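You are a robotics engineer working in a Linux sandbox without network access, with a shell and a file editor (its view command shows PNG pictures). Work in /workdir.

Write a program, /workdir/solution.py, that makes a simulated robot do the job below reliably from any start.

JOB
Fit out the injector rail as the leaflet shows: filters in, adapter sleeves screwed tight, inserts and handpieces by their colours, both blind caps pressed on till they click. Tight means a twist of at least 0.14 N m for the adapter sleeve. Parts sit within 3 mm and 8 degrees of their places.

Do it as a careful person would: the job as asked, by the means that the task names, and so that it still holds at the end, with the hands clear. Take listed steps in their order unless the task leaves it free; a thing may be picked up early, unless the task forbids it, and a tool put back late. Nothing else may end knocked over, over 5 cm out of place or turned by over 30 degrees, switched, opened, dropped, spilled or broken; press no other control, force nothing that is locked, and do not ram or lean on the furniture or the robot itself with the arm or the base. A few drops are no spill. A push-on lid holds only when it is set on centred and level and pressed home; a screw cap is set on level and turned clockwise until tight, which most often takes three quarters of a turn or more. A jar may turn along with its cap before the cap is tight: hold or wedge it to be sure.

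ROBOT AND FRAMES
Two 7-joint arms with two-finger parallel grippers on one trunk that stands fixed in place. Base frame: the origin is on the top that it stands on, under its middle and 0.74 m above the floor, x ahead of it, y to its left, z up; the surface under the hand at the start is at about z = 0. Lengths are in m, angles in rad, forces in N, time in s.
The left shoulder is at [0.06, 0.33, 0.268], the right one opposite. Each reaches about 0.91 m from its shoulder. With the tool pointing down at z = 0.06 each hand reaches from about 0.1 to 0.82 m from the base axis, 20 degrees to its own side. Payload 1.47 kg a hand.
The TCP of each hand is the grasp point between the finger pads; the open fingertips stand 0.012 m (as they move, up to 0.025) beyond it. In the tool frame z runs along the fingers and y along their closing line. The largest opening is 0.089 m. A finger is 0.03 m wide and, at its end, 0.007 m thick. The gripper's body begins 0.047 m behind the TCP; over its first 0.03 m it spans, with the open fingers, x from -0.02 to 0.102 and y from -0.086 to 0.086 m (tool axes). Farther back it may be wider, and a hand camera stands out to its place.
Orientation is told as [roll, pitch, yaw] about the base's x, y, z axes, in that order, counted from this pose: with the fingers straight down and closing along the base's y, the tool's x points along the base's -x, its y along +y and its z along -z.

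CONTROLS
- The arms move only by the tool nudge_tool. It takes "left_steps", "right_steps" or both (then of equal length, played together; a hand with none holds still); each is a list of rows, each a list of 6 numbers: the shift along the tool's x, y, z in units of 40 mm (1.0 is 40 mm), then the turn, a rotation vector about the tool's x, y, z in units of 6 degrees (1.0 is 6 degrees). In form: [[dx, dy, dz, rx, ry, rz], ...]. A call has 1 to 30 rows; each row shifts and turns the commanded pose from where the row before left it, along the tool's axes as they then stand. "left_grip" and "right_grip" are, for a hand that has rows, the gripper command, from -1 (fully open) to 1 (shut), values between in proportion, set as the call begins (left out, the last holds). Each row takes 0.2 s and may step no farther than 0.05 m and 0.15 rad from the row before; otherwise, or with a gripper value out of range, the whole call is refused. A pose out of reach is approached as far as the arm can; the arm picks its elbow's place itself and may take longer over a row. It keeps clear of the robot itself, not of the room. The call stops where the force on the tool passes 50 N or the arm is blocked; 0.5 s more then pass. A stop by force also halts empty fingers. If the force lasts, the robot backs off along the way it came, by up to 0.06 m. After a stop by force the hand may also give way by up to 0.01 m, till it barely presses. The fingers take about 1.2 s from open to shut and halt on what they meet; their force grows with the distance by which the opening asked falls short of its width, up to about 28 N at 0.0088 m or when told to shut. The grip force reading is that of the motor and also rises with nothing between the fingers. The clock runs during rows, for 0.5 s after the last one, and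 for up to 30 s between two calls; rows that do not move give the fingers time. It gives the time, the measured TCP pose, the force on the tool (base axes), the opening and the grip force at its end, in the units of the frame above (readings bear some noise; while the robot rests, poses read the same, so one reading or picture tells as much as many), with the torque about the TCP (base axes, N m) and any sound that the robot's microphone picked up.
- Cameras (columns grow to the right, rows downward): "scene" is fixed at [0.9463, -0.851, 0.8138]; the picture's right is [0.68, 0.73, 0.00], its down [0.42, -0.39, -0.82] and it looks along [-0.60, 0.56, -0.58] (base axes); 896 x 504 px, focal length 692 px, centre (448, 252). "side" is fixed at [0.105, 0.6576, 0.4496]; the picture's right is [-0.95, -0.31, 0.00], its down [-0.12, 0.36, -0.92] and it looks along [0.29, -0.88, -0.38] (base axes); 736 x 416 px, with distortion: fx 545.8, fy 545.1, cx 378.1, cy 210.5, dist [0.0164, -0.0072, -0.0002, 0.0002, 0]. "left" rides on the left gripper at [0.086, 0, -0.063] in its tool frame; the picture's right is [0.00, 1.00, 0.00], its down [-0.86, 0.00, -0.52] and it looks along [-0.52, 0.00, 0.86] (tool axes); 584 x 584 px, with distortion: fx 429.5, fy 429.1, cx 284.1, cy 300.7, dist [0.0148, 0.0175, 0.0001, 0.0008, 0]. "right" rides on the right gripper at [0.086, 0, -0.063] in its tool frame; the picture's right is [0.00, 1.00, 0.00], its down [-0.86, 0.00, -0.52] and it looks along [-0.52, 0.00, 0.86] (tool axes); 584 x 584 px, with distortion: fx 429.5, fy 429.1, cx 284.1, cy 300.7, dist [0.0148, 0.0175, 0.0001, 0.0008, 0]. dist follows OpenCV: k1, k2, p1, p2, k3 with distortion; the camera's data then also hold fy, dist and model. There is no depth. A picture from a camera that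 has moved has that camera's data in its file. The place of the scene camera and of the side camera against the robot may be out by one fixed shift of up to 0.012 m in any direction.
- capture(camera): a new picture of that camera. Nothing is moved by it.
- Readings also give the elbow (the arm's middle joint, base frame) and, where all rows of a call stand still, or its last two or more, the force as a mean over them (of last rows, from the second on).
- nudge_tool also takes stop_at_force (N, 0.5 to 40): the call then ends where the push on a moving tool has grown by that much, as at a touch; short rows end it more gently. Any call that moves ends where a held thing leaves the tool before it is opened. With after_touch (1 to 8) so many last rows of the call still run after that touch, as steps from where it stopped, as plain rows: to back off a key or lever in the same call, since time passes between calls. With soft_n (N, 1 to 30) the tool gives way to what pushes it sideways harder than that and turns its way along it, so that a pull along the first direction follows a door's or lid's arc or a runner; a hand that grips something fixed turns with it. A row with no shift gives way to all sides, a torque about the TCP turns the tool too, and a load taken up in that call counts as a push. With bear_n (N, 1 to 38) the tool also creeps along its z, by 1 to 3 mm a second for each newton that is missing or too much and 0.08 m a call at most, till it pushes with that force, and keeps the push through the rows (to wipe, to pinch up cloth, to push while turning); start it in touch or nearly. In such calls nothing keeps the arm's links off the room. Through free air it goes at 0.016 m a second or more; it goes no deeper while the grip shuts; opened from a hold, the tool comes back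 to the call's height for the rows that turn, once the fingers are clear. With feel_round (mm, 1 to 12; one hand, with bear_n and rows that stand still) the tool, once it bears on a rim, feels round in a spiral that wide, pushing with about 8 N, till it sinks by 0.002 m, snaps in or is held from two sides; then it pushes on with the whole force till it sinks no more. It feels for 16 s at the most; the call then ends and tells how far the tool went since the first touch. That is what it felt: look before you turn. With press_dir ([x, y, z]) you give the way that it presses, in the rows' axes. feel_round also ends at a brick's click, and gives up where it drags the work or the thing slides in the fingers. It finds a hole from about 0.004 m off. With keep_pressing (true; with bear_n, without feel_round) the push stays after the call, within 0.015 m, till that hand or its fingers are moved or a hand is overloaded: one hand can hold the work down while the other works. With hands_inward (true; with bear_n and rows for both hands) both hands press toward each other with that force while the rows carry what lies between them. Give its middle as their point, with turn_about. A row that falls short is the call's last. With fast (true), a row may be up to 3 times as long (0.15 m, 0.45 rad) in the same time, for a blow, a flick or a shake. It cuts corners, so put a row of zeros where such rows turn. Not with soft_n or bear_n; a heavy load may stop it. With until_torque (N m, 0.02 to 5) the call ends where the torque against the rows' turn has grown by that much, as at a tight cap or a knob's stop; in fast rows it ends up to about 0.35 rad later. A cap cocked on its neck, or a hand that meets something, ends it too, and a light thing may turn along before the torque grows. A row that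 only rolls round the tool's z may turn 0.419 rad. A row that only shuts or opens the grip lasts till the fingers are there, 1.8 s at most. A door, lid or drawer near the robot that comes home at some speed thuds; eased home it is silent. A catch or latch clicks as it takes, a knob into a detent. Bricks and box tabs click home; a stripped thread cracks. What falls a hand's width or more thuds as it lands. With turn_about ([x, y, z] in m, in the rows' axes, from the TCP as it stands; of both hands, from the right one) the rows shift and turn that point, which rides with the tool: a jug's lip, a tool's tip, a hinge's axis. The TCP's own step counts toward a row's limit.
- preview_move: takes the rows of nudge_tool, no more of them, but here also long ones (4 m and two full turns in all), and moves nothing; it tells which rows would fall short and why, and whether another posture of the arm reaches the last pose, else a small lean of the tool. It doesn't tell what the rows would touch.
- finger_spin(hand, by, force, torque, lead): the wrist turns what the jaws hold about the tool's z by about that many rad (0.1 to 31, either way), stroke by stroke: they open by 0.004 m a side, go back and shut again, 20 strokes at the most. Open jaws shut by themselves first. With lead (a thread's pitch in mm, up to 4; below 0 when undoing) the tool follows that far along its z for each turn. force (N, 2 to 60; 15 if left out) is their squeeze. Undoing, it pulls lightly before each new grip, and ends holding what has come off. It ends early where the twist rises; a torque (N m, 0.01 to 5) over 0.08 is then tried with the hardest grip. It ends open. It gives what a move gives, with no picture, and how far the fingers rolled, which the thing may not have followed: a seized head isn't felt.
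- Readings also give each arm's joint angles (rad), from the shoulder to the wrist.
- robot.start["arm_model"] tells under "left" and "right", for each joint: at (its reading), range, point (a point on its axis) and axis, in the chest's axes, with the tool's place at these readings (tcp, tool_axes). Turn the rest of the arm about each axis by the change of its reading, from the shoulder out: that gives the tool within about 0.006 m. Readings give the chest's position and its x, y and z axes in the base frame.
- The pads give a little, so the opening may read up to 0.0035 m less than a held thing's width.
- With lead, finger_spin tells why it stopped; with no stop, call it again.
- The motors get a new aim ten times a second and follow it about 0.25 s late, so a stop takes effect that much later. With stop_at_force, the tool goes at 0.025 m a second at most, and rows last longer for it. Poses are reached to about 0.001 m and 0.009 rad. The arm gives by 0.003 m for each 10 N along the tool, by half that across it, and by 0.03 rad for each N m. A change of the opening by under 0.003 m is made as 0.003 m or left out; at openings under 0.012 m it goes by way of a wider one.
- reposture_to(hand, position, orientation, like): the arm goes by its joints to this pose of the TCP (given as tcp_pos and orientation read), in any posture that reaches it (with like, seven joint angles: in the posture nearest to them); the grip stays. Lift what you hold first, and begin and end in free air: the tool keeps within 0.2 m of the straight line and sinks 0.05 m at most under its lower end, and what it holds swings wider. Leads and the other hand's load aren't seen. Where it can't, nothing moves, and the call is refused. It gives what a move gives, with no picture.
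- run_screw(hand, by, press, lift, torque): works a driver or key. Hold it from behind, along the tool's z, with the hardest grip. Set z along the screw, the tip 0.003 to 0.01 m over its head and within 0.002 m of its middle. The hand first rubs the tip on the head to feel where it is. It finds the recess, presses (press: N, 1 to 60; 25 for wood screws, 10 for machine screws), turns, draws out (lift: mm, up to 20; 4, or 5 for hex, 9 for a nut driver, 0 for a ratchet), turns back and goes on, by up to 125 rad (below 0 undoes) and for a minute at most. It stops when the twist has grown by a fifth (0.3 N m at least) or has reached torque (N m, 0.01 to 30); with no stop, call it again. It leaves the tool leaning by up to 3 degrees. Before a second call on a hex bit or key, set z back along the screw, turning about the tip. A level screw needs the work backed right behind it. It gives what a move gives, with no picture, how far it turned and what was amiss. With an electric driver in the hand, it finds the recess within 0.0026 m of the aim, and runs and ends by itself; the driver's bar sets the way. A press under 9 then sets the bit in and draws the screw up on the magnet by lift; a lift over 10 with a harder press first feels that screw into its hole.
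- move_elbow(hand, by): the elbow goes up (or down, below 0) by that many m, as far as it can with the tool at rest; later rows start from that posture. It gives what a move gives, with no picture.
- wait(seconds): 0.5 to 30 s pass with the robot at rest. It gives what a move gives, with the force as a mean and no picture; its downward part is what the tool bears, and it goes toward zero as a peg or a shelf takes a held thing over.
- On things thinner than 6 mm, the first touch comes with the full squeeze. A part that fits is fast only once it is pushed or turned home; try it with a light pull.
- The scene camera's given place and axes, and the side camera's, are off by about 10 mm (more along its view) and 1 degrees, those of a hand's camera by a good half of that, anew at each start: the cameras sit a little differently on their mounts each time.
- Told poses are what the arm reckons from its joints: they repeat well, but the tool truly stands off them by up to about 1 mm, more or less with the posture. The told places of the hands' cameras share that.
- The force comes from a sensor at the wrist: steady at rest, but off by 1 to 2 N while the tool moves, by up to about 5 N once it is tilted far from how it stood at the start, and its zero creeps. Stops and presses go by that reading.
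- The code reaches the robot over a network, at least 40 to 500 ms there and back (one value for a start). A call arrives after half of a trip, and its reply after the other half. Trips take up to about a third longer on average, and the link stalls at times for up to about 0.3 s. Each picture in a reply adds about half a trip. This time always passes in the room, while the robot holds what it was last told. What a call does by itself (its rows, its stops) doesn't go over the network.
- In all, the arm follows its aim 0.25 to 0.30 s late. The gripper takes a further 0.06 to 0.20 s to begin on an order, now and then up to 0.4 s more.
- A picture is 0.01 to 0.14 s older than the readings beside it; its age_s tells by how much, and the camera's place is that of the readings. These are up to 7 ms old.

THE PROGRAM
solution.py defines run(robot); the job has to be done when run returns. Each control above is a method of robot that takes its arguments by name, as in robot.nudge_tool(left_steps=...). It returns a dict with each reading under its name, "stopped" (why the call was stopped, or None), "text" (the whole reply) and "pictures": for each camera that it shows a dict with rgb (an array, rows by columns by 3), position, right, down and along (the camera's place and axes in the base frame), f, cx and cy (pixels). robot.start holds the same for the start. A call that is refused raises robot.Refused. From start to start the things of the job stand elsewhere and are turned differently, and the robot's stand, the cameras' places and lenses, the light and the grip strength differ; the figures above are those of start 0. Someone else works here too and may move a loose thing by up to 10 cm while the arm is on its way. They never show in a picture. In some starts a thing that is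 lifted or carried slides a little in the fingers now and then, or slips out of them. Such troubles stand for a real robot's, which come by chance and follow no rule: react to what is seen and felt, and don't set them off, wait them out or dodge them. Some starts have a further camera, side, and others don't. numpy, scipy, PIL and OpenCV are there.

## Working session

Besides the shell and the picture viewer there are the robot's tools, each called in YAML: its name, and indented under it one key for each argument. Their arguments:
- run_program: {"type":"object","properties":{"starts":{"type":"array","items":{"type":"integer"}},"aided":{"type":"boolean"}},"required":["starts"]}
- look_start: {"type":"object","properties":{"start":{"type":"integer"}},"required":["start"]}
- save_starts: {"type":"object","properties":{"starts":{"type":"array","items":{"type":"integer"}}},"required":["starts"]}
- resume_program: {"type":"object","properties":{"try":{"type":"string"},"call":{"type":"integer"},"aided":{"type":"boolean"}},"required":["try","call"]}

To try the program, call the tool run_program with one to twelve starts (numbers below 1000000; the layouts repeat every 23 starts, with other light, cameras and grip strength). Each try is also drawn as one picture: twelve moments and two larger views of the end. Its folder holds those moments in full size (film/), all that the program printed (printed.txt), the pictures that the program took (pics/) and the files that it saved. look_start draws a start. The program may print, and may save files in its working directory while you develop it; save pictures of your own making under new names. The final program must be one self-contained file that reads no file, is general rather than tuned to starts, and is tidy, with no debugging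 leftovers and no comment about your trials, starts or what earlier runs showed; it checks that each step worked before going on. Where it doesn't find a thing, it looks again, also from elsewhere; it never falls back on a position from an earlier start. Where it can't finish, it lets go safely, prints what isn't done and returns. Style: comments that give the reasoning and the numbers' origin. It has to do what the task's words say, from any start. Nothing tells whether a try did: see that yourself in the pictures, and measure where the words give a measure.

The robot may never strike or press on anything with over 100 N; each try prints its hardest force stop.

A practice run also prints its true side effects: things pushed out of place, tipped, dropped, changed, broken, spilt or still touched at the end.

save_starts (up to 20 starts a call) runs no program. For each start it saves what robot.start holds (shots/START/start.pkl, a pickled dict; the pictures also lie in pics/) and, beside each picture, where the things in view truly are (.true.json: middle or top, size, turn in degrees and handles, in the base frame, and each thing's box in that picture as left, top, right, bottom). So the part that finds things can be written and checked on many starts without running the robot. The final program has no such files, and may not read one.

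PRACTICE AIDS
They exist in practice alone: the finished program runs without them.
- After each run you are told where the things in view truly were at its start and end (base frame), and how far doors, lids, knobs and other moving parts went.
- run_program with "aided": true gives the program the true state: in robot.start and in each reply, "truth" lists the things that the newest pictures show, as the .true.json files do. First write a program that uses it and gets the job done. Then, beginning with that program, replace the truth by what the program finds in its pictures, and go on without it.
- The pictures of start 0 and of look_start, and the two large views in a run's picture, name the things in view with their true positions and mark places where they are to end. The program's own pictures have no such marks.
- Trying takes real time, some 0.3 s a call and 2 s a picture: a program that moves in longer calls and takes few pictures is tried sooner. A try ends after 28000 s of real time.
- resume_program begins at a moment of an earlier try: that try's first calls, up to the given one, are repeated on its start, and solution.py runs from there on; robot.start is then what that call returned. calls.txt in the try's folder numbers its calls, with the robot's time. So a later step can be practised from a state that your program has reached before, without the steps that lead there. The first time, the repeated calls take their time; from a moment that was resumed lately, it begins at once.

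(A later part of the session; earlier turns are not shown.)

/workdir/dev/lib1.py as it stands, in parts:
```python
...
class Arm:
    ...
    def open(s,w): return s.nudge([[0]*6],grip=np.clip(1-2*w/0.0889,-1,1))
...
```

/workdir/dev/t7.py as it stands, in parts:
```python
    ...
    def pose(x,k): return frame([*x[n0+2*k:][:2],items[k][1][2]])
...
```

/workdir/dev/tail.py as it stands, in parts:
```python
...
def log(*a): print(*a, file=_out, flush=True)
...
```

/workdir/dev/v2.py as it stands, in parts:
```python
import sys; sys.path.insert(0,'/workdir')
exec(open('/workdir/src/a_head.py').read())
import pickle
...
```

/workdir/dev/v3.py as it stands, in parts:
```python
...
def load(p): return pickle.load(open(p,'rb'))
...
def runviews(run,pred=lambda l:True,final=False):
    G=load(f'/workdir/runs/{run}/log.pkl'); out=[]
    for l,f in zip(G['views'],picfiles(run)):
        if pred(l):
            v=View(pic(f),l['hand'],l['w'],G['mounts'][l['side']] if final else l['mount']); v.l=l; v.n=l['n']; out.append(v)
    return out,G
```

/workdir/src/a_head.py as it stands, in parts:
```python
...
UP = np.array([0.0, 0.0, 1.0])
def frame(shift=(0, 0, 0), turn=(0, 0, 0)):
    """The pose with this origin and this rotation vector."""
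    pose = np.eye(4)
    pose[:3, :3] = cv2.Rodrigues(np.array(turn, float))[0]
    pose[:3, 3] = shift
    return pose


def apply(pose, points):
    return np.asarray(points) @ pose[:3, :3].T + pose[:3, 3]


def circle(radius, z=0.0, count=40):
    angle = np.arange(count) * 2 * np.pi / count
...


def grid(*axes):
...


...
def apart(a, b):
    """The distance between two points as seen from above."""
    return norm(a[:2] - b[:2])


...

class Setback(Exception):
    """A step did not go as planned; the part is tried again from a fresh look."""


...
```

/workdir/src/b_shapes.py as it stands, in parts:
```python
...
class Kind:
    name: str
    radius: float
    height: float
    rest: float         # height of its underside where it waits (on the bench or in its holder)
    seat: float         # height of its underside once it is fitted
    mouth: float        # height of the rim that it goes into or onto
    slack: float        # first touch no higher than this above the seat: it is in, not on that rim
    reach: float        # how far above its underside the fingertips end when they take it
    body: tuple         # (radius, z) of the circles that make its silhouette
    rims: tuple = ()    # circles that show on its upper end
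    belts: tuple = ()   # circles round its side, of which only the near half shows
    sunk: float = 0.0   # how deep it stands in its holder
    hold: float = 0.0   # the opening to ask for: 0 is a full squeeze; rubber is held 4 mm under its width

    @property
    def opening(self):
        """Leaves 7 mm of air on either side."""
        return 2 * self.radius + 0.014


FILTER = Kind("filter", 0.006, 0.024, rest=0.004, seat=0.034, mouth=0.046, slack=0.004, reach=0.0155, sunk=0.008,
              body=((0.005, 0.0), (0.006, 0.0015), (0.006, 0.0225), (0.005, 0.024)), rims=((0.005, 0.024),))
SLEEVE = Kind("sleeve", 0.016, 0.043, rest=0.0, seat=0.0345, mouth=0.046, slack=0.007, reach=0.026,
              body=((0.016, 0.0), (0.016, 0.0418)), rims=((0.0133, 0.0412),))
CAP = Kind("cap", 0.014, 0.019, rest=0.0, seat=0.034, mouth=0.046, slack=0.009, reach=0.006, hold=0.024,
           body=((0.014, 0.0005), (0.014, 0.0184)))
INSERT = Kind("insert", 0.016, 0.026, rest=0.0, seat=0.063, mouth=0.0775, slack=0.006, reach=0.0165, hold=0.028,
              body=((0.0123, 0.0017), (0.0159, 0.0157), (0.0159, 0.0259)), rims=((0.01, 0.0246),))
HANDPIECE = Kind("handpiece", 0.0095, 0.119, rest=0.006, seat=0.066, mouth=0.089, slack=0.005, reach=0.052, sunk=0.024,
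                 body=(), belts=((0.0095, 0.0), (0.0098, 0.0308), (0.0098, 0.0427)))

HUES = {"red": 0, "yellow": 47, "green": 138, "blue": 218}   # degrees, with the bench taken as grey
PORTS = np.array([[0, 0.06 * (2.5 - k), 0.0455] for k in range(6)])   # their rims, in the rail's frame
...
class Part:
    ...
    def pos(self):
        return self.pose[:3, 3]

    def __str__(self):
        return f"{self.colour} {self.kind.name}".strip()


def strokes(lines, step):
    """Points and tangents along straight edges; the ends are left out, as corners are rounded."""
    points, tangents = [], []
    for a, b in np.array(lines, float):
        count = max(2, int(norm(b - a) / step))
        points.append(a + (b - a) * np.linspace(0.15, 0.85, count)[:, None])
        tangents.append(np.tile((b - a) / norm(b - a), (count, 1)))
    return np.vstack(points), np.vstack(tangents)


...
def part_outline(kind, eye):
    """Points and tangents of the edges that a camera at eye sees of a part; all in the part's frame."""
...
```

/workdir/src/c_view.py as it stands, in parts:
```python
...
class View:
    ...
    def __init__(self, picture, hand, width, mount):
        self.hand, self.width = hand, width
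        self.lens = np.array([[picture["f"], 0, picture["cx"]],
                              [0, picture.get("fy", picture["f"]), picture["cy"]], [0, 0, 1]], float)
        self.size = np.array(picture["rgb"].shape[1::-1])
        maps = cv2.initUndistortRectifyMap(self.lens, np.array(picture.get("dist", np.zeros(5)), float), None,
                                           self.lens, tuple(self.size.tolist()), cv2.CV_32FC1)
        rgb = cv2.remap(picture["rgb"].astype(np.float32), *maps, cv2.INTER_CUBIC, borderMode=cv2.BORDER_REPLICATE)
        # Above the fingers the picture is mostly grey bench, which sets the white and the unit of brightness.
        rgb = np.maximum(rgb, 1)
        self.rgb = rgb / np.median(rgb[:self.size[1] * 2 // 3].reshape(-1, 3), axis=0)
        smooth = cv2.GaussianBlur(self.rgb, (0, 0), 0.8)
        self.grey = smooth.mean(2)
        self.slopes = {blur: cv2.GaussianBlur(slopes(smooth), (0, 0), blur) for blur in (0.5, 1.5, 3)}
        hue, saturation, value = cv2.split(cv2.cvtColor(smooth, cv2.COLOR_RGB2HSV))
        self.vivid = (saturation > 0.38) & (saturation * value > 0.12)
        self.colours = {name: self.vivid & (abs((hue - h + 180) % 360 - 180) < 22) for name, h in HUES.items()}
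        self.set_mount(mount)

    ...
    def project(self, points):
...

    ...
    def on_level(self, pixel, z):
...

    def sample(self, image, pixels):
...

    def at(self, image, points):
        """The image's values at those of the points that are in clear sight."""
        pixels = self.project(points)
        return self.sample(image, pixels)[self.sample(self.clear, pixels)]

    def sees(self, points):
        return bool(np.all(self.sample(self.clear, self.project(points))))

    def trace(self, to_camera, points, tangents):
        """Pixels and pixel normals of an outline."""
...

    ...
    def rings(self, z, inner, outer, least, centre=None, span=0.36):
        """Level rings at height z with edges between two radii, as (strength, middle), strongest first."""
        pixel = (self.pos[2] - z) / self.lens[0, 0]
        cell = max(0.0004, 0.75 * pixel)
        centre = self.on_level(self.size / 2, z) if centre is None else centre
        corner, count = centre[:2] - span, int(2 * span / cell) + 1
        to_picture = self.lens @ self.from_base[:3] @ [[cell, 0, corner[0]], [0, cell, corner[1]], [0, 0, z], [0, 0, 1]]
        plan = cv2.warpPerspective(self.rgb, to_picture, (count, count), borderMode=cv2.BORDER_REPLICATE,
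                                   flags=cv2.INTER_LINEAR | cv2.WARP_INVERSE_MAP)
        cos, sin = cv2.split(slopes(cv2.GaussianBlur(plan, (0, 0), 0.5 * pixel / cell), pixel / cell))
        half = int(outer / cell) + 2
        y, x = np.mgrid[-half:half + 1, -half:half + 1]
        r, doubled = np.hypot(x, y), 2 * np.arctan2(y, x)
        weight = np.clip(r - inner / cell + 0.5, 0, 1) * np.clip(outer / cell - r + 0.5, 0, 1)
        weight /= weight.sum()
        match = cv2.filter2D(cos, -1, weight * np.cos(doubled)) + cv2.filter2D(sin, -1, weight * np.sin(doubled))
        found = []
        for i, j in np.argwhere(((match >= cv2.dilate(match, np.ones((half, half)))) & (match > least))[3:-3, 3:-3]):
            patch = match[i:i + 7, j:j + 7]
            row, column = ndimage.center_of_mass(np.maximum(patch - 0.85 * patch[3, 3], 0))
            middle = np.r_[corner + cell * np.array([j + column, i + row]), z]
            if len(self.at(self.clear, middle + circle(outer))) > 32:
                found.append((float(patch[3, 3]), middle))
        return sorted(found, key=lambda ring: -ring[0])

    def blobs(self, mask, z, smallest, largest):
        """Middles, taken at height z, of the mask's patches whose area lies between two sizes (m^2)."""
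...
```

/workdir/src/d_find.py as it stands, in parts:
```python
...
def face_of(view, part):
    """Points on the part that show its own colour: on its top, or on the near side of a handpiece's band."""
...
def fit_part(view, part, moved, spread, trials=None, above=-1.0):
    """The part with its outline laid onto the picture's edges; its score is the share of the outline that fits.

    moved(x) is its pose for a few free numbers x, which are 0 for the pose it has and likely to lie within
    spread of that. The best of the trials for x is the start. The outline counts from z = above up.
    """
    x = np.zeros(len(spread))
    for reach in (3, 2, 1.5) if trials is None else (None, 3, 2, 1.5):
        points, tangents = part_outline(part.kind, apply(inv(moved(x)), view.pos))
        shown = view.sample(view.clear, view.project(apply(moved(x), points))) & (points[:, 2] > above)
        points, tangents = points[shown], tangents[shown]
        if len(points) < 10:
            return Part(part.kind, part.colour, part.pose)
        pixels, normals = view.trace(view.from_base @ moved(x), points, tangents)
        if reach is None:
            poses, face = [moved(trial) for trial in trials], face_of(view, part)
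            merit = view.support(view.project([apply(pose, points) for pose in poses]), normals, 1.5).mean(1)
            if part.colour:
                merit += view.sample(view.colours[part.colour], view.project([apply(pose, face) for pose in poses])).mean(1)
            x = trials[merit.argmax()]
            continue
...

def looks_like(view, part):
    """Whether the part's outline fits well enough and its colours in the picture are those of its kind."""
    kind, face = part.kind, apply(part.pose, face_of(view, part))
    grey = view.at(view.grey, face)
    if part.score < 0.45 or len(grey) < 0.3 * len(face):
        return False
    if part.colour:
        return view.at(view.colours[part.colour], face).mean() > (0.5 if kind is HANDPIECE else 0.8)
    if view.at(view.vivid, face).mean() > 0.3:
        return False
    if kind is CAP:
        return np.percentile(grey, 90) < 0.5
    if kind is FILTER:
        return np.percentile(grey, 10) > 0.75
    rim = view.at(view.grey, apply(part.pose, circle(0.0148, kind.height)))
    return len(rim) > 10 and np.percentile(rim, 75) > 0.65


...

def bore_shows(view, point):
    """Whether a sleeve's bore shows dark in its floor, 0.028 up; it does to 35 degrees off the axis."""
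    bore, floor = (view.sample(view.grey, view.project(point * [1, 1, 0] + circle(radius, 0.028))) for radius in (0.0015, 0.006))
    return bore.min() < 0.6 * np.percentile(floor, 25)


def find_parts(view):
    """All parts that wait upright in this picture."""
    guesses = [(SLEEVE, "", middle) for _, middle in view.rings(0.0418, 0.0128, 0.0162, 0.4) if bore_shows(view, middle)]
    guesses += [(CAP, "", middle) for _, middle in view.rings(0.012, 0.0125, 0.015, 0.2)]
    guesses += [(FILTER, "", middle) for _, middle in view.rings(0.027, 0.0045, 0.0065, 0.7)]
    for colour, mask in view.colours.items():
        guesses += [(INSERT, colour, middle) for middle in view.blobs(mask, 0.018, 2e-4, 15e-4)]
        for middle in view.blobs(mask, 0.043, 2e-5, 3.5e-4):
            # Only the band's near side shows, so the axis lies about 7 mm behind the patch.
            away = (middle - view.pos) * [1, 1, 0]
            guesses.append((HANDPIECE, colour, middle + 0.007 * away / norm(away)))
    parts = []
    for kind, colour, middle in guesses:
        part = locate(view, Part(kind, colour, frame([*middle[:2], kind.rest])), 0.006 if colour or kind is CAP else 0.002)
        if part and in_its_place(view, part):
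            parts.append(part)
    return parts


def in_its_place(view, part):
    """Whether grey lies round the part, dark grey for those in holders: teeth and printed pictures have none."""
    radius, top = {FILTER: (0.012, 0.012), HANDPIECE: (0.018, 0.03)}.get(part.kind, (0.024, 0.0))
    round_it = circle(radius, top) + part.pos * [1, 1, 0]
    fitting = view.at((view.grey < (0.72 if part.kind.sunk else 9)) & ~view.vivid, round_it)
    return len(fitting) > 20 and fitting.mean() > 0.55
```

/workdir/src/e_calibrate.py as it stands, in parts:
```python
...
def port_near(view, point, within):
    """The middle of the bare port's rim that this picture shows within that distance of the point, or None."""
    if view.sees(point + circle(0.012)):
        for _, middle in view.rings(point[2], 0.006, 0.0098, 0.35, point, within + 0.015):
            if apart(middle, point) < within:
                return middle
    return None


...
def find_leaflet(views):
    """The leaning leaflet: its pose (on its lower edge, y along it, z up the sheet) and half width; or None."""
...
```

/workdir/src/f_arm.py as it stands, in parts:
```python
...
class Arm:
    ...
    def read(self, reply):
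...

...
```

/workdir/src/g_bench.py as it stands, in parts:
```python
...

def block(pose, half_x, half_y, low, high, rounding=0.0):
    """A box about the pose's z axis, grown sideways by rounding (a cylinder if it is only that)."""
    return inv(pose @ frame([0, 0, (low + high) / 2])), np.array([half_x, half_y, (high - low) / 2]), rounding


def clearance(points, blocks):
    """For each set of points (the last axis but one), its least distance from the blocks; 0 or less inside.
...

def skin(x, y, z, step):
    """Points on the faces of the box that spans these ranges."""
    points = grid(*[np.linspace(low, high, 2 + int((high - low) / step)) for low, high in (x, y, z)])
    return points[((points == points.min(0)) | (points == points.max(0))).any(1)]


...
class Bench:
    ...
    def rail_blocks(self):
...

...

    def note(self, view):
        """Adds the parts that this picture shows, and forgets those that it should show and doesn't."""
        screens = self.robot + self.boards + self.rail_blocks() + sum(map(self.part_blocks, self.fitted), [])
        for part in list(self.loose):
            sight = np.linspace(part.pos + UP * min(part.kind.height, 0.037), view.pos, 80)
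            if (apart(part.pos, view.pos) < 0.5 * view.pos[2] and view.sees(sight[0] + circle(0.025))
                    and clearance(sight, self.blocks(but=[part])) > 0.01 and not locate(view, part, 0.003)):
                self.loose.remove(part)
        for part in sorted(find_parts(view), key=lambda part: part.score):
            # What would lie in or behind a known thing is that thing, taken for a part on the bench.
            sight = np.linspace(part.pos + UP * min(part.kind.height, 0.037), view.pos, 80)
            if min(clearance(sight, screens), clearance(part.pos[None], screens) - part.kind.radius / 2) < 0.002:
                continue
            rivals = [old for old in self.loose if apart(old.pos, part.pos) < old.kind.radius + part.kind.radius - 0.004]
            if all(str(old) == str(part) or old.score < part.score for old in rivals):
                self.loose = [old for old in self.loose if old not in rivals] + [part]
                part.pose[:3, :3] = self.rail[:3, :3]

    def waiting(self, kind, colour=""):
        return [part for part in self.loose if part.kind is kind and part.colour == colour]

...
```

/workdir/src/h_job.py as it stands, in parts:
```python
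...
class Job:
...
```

View /workdir/tmp/m0.png

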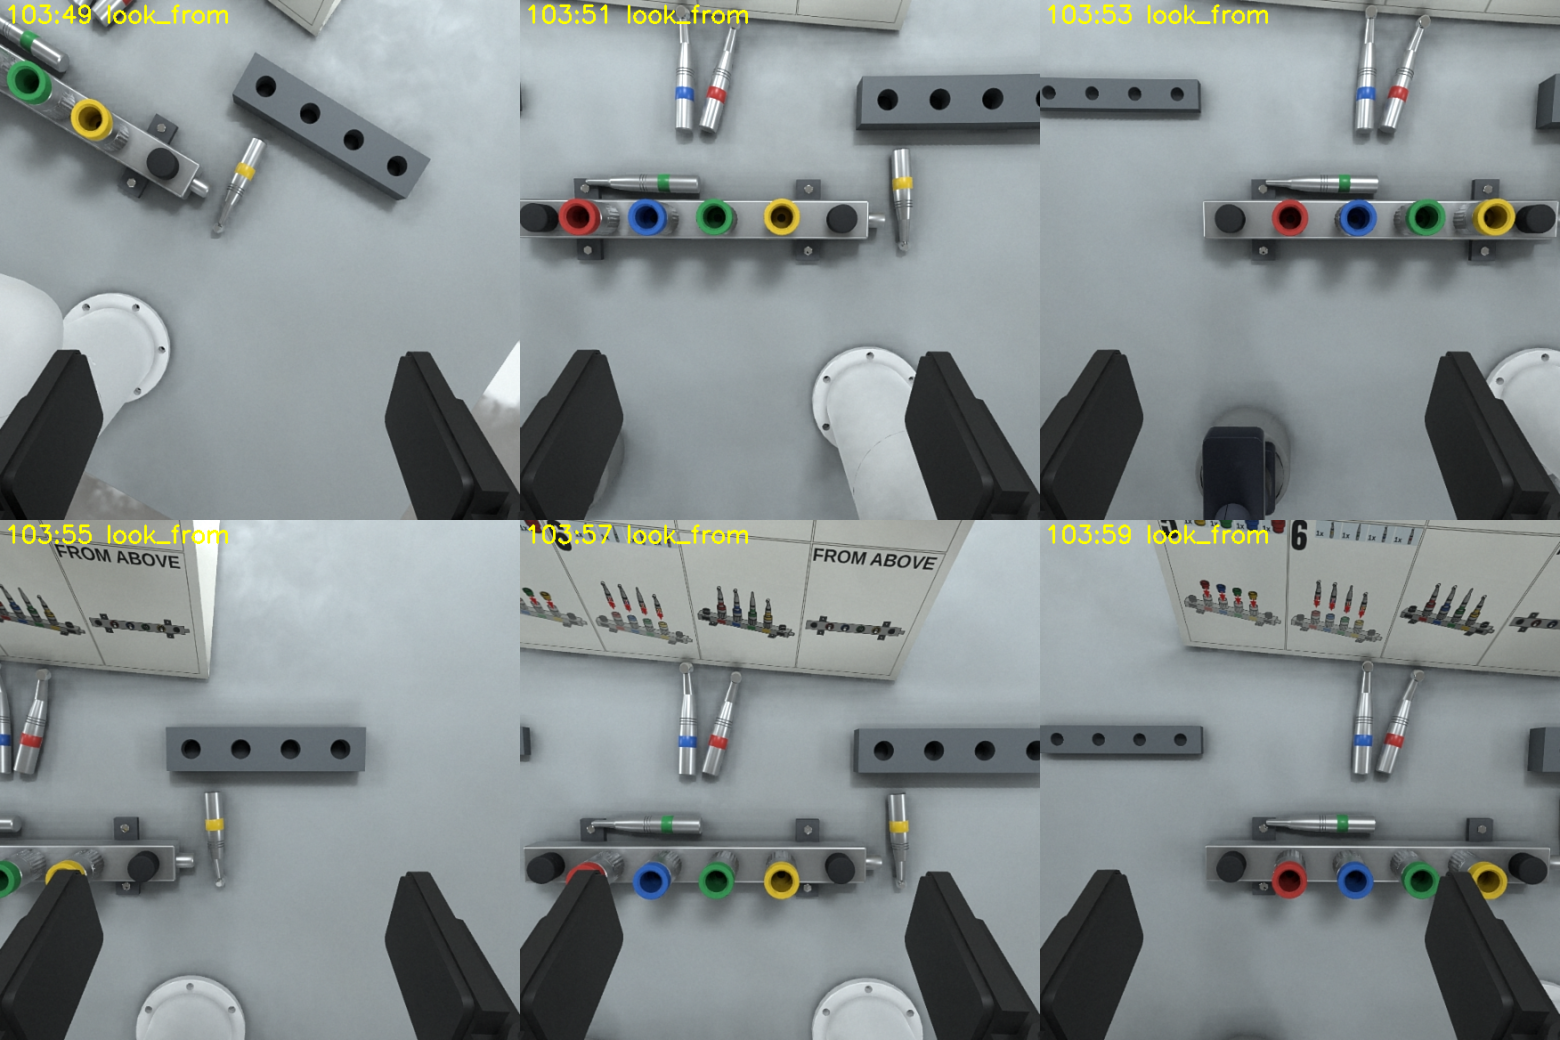

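```bash
cd /workdir && cp -r src tmp/src_012 && python3 - <<'EOF'
def sub(f,a,b):
    s=open(f).read(); assert s.count(a)==1,(f,a,s.count(a)); open(f,'w').write(s.replace(a,b))
# blocks move to the geometry head
g=open('src/g_bench.py').read(); i,j=g.index('def block('),g.index('def skin(')
blocks=g[i:j]; open('src/g_bench.py','w').write(g[:i]+g[j:])
sub('src/a_head.py','class Setback(',blocks+'class Setback(')
sub('src/b_shapes.py','''    def __str__(self):''','''    @property
    def lying(self):
        return self.pose[2, 2] < 0.5

    @property
    def mark(self):
        """The point by which it is found: the middle of its top, or of a handpiece's band."""
        return apply(self.pose, UP * (BAND if self.kind is HANDPIECE else self.kind.height))

    def __str__(self):''')
sub('src/b_shapes.py','''HUES = {''','''BAND = 0.0368   # the middle of a handpiece's coloured band, above its underside
HUES = {''')
sub('src/b_shapes.py','''def strokes(''','''def lying_pose(point, heading):
    """A handpiece on its side on the bench, with its band at this point and its head towards heading."""
    return frame([*point[:2], HANDPIECE.radius], UP * heading) @ frame(turn=[0, np.pi / 2, 0]) @ frame(-UP * BAND)


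def strokes(''')
sub('src/c_view.py','''        self.hand, self.width = hand, width
''','''        self.hand, self.width = hand, width
        self.screens = []   # blocks of known things, which hide what lies behind them
''')
sub('src/c_view.py','''    def at(self, image, points):
        """The image's values at those of the points that are in clear sight."""
        pixels = self.project(points)
        return self.sample(image, pixels)[self.sample(self.clear, pixels)]

    def sees(self, points):
        return bool(np.all(self.sample(self.clear, self.project(points))))
''','''    def frames(self, points):
        """For each point, whether it lies in the picture and clear of the fingers."""
        return self.sample(self.clear, self.project(points))

    def shows(self, points):
        """For each point, whether it is in clear sight."""
        return self.frames(points) & (clearance(np.linspace(points, self.pos, 50, axis=1), self.screens) > 0)

    def at(self, image, points):
        """The image's values at those of the points that are in clear sight."""
        return self.sample(image, self.project(points))[self.shows(points)]
''')
sub('src/c_view.py','if len(self.at(self.clear, middle + circle(outer))) > 32:','if self.frames(middle + circle(outer)).mean() > 0.8:')
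sub('src/e_calibrate.py','if view.sees(point + circle(0.012)):','if view.frames(point + circle(0.012)).all():')
d=open('src/d_find.py').read()
d=d.replace('''        shown = view.sample(view.clear, view.project(apply(moved(x), points))) & (points[:, 2] > above)
        points, tangents = points[shown], tangents[shown]
        if len(points) < 10:
''','''        shown = view.shows(apply(moved(x), points)) & (points[:, 2] > above)
        points, tangents = points[shown], tangents[shown]
        if len(points) < max(10, 0.3 * len(shown)):
''')
d=d[:d.index('def looks_like(')]+'''def bore_shows(view, point):
    """Whether a sleeve's bore shows dark in its floor, 0.028 up; it does to 35 degrees off the axis."""
    bore, floor = (view.sample(view.grey, view.project(point + circle(radius, 0.028))) for radius in (0.0015, 0.006))
    return bore.min() < 0.6 * np.percentile(floor, 25)


def looks_like(view, part):
    """Whether the part's outline fits well enough and its colours in the picture are those of its kind."""
    kind, face = part.kind, apply(part.pose, face_of(view, part))
    grey = view.at(view.grey, face)
    # Seen from above, a sleeve's steel side may hardly stand out from the bench.
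    if part.score < (0.3 if kind is SLEEVE and bore_shows(view, part.pos) else 0.45) or len(grey) < 0.3 * len(face):
        return False
    if part.colour:
        return view.at(view.colours[part.colour], face).mean() > (0.5 if kind is HANDPIECE else 0.8)
    if view.at(view.vivid, face).mean() > 0.3:
        return False
    if kind is CAP:
        return np.percentile(grey, 90) < 0.5
    if kind is FILTER:
        return np.percentile(grey, 10) > 0.75
    rim = view.at(view.grey, apply(part.pose, circle(0.0148, kind.height)))
    return len(rim) > 10 and np.percentile(rim, 75) > 0.65


def locate(view, part, within):
    """The part as this picture shows it, if it is within that distance of where it is thought to be; or None."""
    kind, mark = part.kind, part.mark
    step = max(0.001, 1.5 * norm(mark - view.pos) / view.lens[0, 0])
    span = np.linspace(-within, within, 1 + 2 * int(np.ceil(within / step)))
    fitted = part.pos[2] > 0.02
    if fitted:
        hidden = 0 if kind in (SLEEVE, CAP) else kind.mouth - kind.seat
    else:
        hidden = kind.sunk if part.pos[2] > 0.002 and not part.lying else -1
    seen = fit_part(view, part, lambda x: frame(mark + [x[0], x[1], 0], UP * x[2]) @ frame(-mark) @ part.pose,
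                    [0.01, 0.01, 0.2 if part.lying else 1e-6],
                    grid(span, span, [-0.12, 0, 0.12] if part.lying else [0]), hidden)
    # On the grey bench a cap shows nearly all of its outline, other black things up to 0.7 of it.
    return seen if looks_like(view, seen) and (fitted or kind is not CAP or seen.score > 0.75) else None


def see_held(view, part):
    """The held part as it sits now: it may have slid between the pads or swung about them."""
    pads = view.hand @ frame(apply(inv(view.hand) @ part.pose, UP * part.kind.reach))

    def moved(x):
        return pads @ frame([x[0], 0, 0], [0, x[2], 0]) @ inv(pads) @ part.pose @ frame(-UP * x[1])

    unmoved = fit_part(view, part, moved, [0.0005, 0.001, 0.02])
    trials = grid(np.arange(-0.004, 0.0041, 0.001), np.arange(-0.006, 0.4 * part.kind.height, 0.001), [-0.12, 0, 0.12])
    slid = fit_part(view, part, moved, [0.001, 0.02, 0.05], trials)
    # What it was when the fingers closed on it is known better than a picture tells, unless that no longer fits.
    return slid if slid.score > max(unmoved.score + 0.25, 0.6) else part


def standing(view, kind, colour, middle, within):
    """The part that stands at this mark, in its holder or on the bench; or None.

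    A holder is dark grey round it and the bench light grey: teeth and printed pictures have neither.
    """
    radius, top = {FILTER: (0.012, 0.012), HANDPIECE: (0.018, 0.03)}.get(kind, (0.024, 0.0))
    places = [(kind.rest, top, view.grey < 0.72), (0, 0, view.grey > 0.72)] if kind.sunk else [(0, 0, True)]
    for rest, level, fitting in places:
        point = view.on_level(view.project(middle), middle[2] + rest - kind.rest) * [1, 1, 0]
        round_it = view.at(fitting & ~view.vivid, point + circle(radius, level))
        if len(round_it) > 20 and round_it.mean() > 0.55:
            return locate(view, Part(kind, colour, frame(point + UP * rest)), within)
    return None


def lying_handpiece(view, colour, middle):
    """The handpiece that lies on its side with its band at this mark, or None."""
    middle = view.on_level(view.project(middle), HANDPIECE.radius)
    poses = [lying_pose(middle, heading) for heading in np.radians(np.arange(0, 360, 5))]
    support = [view.support(*view.trace(view.from_base @ pose, *part_outline(HANDPIECE, apply(inv(pose), view.pos))),
                            1.5).mean() for pose in poses]
    # Its sides fit either way round; its plug's end tells which is right.
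    best = int(np.argmax(support))
    return best_of(locate(view, Part(HANDPIECE, colour, poses[k]), 0.003) for k in (best, best - len(poses) // 2))


def best_of(parts):
    return max(filter(None, parts), key=lambda part: part.score, default=None)


def find_parts(view):
    """All parts that wait in this picture. The least ring strengths lie between those of parts and of look-alikes."""
    parts = [standing(view, SLEEVE, "", middle, 0.002) for _, middle in view.rings(0.0418, 0.0128, 0.0162, 0.4)
             if bore_shows(view, middle * [1, 1, 0])]
    parts += [standing(view, CAP, "", middle, 0.006) for _, middle in view.rings(0.012, 0.0125, 0.015, 0.2)]
    parts += [standing(view, FILTER, "", middle, 0.002) for _, middle in view.rings(0.027, 0.0045, 0.0065, 0.7)]
    for colour, mask in view.colours.items():
        parts += [standing(view, INSERT, colour, middle, 0.006) for middle in view.blobs(mask, 0.018, 2e-4, 15e-4)]
        for middle in view.blobs(mask, 0.043, 2e-5, 3.5e-4):
            # Only the band's near side shows, so an upright axis lies about 7 mm behind the patch.
            away = (middle - view.pos) * [1, 1, 0]
            parts.append(best_of([standing(view, HANDPIECE, colour, middle + 0.007 * away / norm(away), 0.006),
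                                  lying_handpiece(view, colour, middle)]))
    return [part for part in parts if part]
'''
open('src/d_find.py','w').write(d)
g=open('src/g_bench.py').read(); i,j=g.index('    def note('),g.index('    def waiting(')
g=g[:i]+'''    def note(self, view):
        """Adds the parts that this picture shows. What it misses is kept until a close look fails too."""
        view.screens = self.robot + self.boards + self.rail_blocks() + sum(map(self.part_blocks, self.fitted), [])
        for part in sorted(find_parts(view), key=lambda part: part.score):
            rivals = [old for old in self.loose if apart(old.mark, part.mark) < old.kind.radius + part.kind.radius - 0.004]
            if all(str(old) == str(part) or old.score < part.score for old in rivals):
                self.loose = [old for old in self.loose if old not in rivals] + [part]
                if not part.lying:
                    part.pose[:3, :3] = self.rail[:3, :3]

'''+g[j:]
open('src/g_bench.py','w').write(g)
EOF
cat > dev/t21.py <<'EOF'
from v3 import *
import warnings; warnings.simplefilter('ignore')
class R: pass
def job(run,n):
    s=int(run.split('start')[1]); r=R(); r.start=load(f'/workdir/shots/{s%23}/start.pkl'); J=Job(r); B=J.bench; B.rail=load(f'/workdir/runs/{run}/log.pkl')['rail']
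    middle=list(enumerate(['red','blue','green','yellow'],1))
    steps = [(FILTER, "", p) for p, _ in middle] + [(SLEEVE, "", p) for p, _ in middle] + [(CAP, "", 0), (CAP, "", 5)] + [(k, c, p) for k in (INSERT, HANDPIECE) for p, c in middle]
    B.fitted = [Part(k, c, B.rail @ frame([0, PORTS[p, 1], k.seat])) for k, c, p in steps[:n]]
    V=runviews(run if run[:3]!='014' else '012_start103',lambda l:'survey_parts' in l['who'])[0]; leaflet=find_leaflet(V); B.boards = [block(leaflet[0] @ frame([0.047, 0, 0]), 0.05, leaflet[1], -0.01, 0.31)]
    return J,B
def fmt(p): return f"{p.colour[:1]}{p.kind.name[0].upper()}{'~%.0f'%np.degrees(np.arctan2(p.pose[1,2],p.pose[0,2])) if p.lying else '@%.0f'%(p.pos[2]*1e3)}({p.mark[0]*1e3:.0f},{p.mark[1]*1e3:.0f}){p.score:.2f}"
if __name__=='__main__':
  for run,n,lo,hi in (('014_start103',14,49,60),('012_start104',15,420,438),('012_start106',16,405,420),('012_start102',17,500,516)):
    J,B=job(run,n)
    for v in runviews(run,lambda l:lo<=l['n']<=hi)[0]:
        B.loose=[]; t=time.time(); B.note(v)
        if B.loose: print(run[9:],v.n,f'{time.time()-t:.1f}s',' '.join(map(fmt,B.loose)))
EOF
cd dev && python3 t21.py
```

```text
103 49 2.2s yH~4(304,-359)0.52
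103 51 3.0s yH~-175(304,-360)0.55 bH~177(394,-128)0.64 rH~-15(394,-161)0.74
103 53 2.7s gH~89(303,-105)0.62 bH~-6(394,-127)0.62
103 55 2.3s bH~-9(395,-131)0.60 yH~4(303,-359)0.61 rH~-16(395,-162)0.69
103 57 3.4s gH~-95(306,-106)0.49 rH~-16(395,-161)0.55 yH~-170(303,-359)0.58 bH~177(394,-129)0.66
103 59 3.3s gH~91(306,-105)0.58 rH~166(395,-158)0.62 bH~-2(394,-127)0.64
104 421 2.2s bH~-107(414,-158)0.65 yH@6(384,-441)0.93
104 425 2.9s bH~82(414,-156)0.57 gH@6(384,-337)0.67
104 427 1.2s gH@6(384,-337)0.64 yH@6(384,-441)0.85
104 433 1.9s bH~-100(414,-155)0.68
104 435 2.6s bH~-99(414,-157)0.66 gH@6(385,-336)0.74
104 437 3.0s bH~-99(414,-156)0.64 gH@6(385,-336)0.69 yH@6(385,-440)0.77
106 406 1.9s yH@6(384,-441)0.93
106 410 2.7s gH~91(362,-160)0.76
106 412 1.0s yH@6(384,-441)0.86
106 418 1.8s bH~8(379,362)0.52
106 420 2.5s gH~91(363,-159)0.62
102 501 2.3s yH~-30(336,-238)0.58
102 511 1.5s yH~150(336,-238)0.54
102 515 2.8s yH~-31(336,-238)0.62
```

```bash
cd /workdir && ls && wc -l src/*.py && cat build.sh && cat src/a_head.py src/b_shapes.py
```

```text
build.sh
dev
pics
runs
shots
solution.py
src
start0
tmp
tools_mont.py
   89 src/a_head.py
  119 src/b_shapes.py
  147 src/c_view.py
  149 src/d_find.py
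  144 src/e_calibrate.py
  176 src/f_arm.py
   89 src/g_bench.py
  349 src/h_job.py
 1262 total
#!/bin/bash
cd /workdir; cat src/[a-y]_*.py > solution.py; [ "$1" = final ] || cat dev/tail.py >> solution.py; python3 -c "import ast;ast.parse(open('solution.py').read())"; wc -l solution.py
"""Fits out the injector rail as its leaflet shows.

Everything is found with the two hand cameras. Each camera is first calibrated against its own
fingers, then the bench is surveyed from above, and the parts go on in the leaflet's order: filters,
sleeves, blind caps, inserts, handpieces. Each part is looked at again just before it is taken,
measured in the fingers, lowered by touch, and checked afterwards.

Lengths are in m, angles in rad, forces in N. A pose is a 4 x 4 matrix. A part's own frame has its
origin in the middle of its underside and z up along its axis.
"""
from dataclasses import dataclass
from functools import lru_cache
from itertools import combinations

import cv2
import numpy as np
from numpy.linalg import inv, norm
from scipy import ndimage
from scipy.optimize import least_squares
from scipy.spatial import ConvexHull
from scipy.spatial.transform import Rotation

UP = np.array([0.0, 0.0, 1.0])


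def frame(shift=(0, 0, 0), turn=(0, 0, 0)):
    """The pose with this origin and this rotation vector."""
    pose = np.eye(4)
    pose[:3, :3] = cv2.Rodrigues(np.array(turn, float))[0]
    pose[:3, 3] = shift
    return pose


def apply(pose, points):
    return np.asarray(points) @ pose[:3, :3].T + pose[:3, 3]


def circle(radius, z=0.0, count=40):
    angle = np.arange(count) * 2 * np.pi / count
    return np.c_[radius * np.cos(angle), radius * np.sin(angle), np.full(count, z)]


def grid(*axes):
    return np.stack(np.meshgrid(*axes, indexing="ij"), -1).reshape(-1, len(axes))


def raised(pose, height):
    return frame([0, 0, height]) @ pose


def apart(a, b):
    """The distance between two points as seen from above."""
    return norm(a[:2] - b[:2])


def turn_between(a, b):
    return Rotation.from_matrix(a[:3, :3].T @ b[:3, :3]).as_rotvec()


def block(pose, half_x, half_y, low, high, rounding=0.0):
    """A box about the pose's z axis, grown sideways by rounding (a cylinder if it is only that)."""
    return inv(pose @ frame([0, 0, (low + high) / 2])), np.array([half_x, half_y, (high - low) / 2]), rounding


def clearance(points, blocks):
    """For each set of points (the last axis but one), its least distance from the blocks; 0 or less inside.

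    Heights are known better than places, so a gap above a block counts double.
    """
    least = np.full(points.shape[:-2], np.inf)
    for into, half, rounding in blocks:
        out = np.maximum(abs(apply(into, points)) - half, 0)
        side = np.hypot(out[..., 0], out[..., 1]) - rounding
        distance = np.where(out[..., 2] > 0, np.hypot(np.maximum(side, 0), 2 * out[..., 2]), side)
        least = np.minimum(least, distance.min(-1))
    return least


class Setback(Exception):
    """A step did not go as planned; the part is tried again from a fresh look."""


# The hand camera in the tool frame, as the robot's description gives it (tilted by 31.16 degrees).
CAMERA = frame([0.086, 0, -0.063], [0, -np.radians(31.16), 0]) @ frame(turn=[0, 0, np.pi / 2])


def tip_depth(width):
    """How far the fingertips stand beyond the TCP: 0.012 when open, on links 0.055 long."""
    return np.sqrt(0.055 ** 2 - (width / 2 - 0.009) ** 2) - 0.030


# ---------------------------------------------------------------------------------------------
# What the things look like. All sizes were measured in close, calibrated hand-camera pictures.
# ---------------------------------------------------------------------------------------------

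@dataclass(frozen=True)
class Kind:
    name: str
    radius: float
    height: float
    rest: float         # height of its underside where it waits (on the bench or in its holder)
    seat: float         # height of its underside once it is fitted
    mouth: float        # height of the rim that it goes into or onto
    slack: float        # first touch no higher than this above the seat: it is in, not on that rim
    reach: float        # how far above its underside the fingertips end when they take it
    body: tuple         # (radius, z) of the circles that make its silhouette
    rims: tuple = ()    # circles that show on its upper end
    belts: tuple = ()   # circles round its side, of which only the near half shows
    sunk: float = 0.0   # how deep it stands in its holder
    hold: float = 0.0   # the opening to ask for: 0 is a full squeeze; rubber is held 4 mm under its width

    @property
    def opening(self):
        """Leaves 7 mm of air on either side."""
        return 2 * self.radius + 0.014


FILTER = Kind("filter", 0.006, 0.024, rest=0.004, seat=0.034, mouth=0.046, slack=0.004, reach=0.0155, sunk=0.008,
              body=((0.005, 0.0), (0.006, 0.0015), (0.006, 0.0225), (0.005, 0.024)), rims=((0.005, 0.024),))
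SLEEVE = Kind("sleeve", 0.016, 0.043, rest=0.0, seat=0.0345, mouth=0.046, slack=0.007, reach=0.026,
              body=((0.016, 0.0), (0.016, 0.0418)), rims=((0.0133, 0.0412),))
CAP = Kind("cap", 0.014, 0.019, rest=0.0, seat=0.034, mouth=0.046, slack=0.009, reach=0.006, hold=0.024,
           body=((0.014, 0.0005), (0.014, 0.0184)))
INSERT = Kind("insert", 0.016, 0.026, rest=0.0, seat=0.063, mouth=0.0775, slack=0.006, reach=0.0165, hold=0.028,
              body=((0.0123, 0.0017), (0.0159, 0.0157), (0.0159, 0.0259)), rims=((0.01, 0.0246),))
HANDPIECE = Kind("handpiece", 0.0095, 0.119, rest=0.006, seat=0.066, mouth=0.089, slack=0.005, reach=0.052, sunk=0.024,
                 body=(), belts=((0.0095, 0.0), (0.0098, 0.0308), (0.0098, 0.0427)))

BAND = 0.0368   # the middle of a handpiece's coloured band, above its underside
HUES = {"red": 0, "yellow": 47, "green": 138, "blue": 218}   # degrees, with the bench taken as grey
PORTS = np.array([[0, 0.06 * (2.5 - k), 0.0455] for k in range(6)])   # their rims, in the rail's frame


@dataclass(eq=False)
class Part:
    kind: Kind
    colour: str     # a key of HUES, or "" for filters, sleeves and caps
    pose: np.ndarray
    score: float = 0.0

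    @property
    def pos(self):
        return self.pose[:3, 3]

    @property
    def lying(self):
        return self.pose[2, 2] < 0.5

    @property
    def mark(self):
        """The point by which it is found: the middle of its top, or of a handpiece's band."""
        return apply(self.pose, UP * (BAND if self.kind is HANDPIECE else self.kind.height))

    def __str__(self):
        return f"{self.colour} {self.kind.name}".strip()


def lying_pose(point, heading):
    """A handpiece on its side on the bench, with its band at this point and its head towards heading."""
    return frame([*point[:2], HANDPIECE.radius], UP * heading) @ frame(turn=[0, np.pi / 2, 0]) @ frame(-UP * BAND)


def strokes(lines, step):
    """Points and tangents along straight edges; the ends are left out, as corners are rounded."""
    points, tangents = [], []
    for a, b in np.array(lines, float):
        count = max(2, int(norm(b - a) / step))
        points.append(a + (b - a) * np.linspace(0.15, 0.85, count)[:, None])
        tangents.append(np.tile((b - a) / norm(b - a), (count, 1)))
    return np.vstack(points), np.vstack(tangents)


def finger_outline(width):
    """The fingers' edges that the hand camera sees against the bench, in the tool frame."""
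    y, z = width / 2, tip_depth(width) - 0.0025
    lines = [[(0.016, y + 0.002, z), (0.016, y + 0.0069, z)],
             [(0.016, y + 0.0069, z), (0.016, y + 0.0069, z - 0.014)],
             [(0.0145, y, z + 0.0012), (-0.0145, y, z + 0.0012)],
             [(-0.0145, y, z + 0.0012), (-0.0145, y, z - 0.03)]]
    if width < 0.05:   # only then does the block on a finger's back stand out from behind it
        lines += [[(0.0082, y + 0.0095, z - 0.0092), (0.0082, y + 0.0138, z - 0.0092)],
                  [(0.0082, y + 0.0138, z - 0.0092), (0.0082, y + 0.0138, z - 0.027)]]
    return strokes(np.concatenate([lines, np.multiply(lines, [1, -1, 1])]), 0.0015)


def part_outline(kind, eye):
    """Points and tangents of the edges that a camera at eye sees of a part; all in the part's frame."""
    along = np.cross(UP, circle(1.0))
    off_axis = norm(eye[:2])

    def sides(circles):
        """The two lines where the sight grazes each straight stretch between these circles."""
        return [strokes([[(r * np.cos(a), r * np.sin(a), z) for z in (low, high)]], 0.003)
                for (r, low), (upper_r, high) in zip(circles, circles[1:]) if abs(r - upper_r) < 0.0005 and off_axis > r
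                for a in np.arctan2(eye[1], eye[0]) + np.arccos(r / off_axis) * np.array([-1, 1])]

    near = circle(1.0) @ eye > 0.25 * off_axis
    pieces = [(circle(r, z), along) for r, z in kind.rims if eye[2] > z + 0.3 * off_axis]
    pieces += [(circle(r, z)[near], along[near]) for r, z in kind.belts] + sides(kind.belts)
    if kind.body:
        points, tangents = map(np.vstack, zip(*[(circle(r, z), along) for r, z in kind.body], *sides(kind.body)))
        # The silhouette is what lies on the convex hull as seen from the eye.
        seen = (points - eye) @ np.linalg.svd([eye])[2].T
        flat = seen[:, 1:] / seen[:, :1]
        faces = ConvexHull(flat).equations
        outer = (flat @ faces[:, :2].T + faces[:, 2]).max(1) > -1e-4
        pieces.append((points[outer], tangents[outer]))
    return tuple(map(np.vstack, zip(*pieces)))
```

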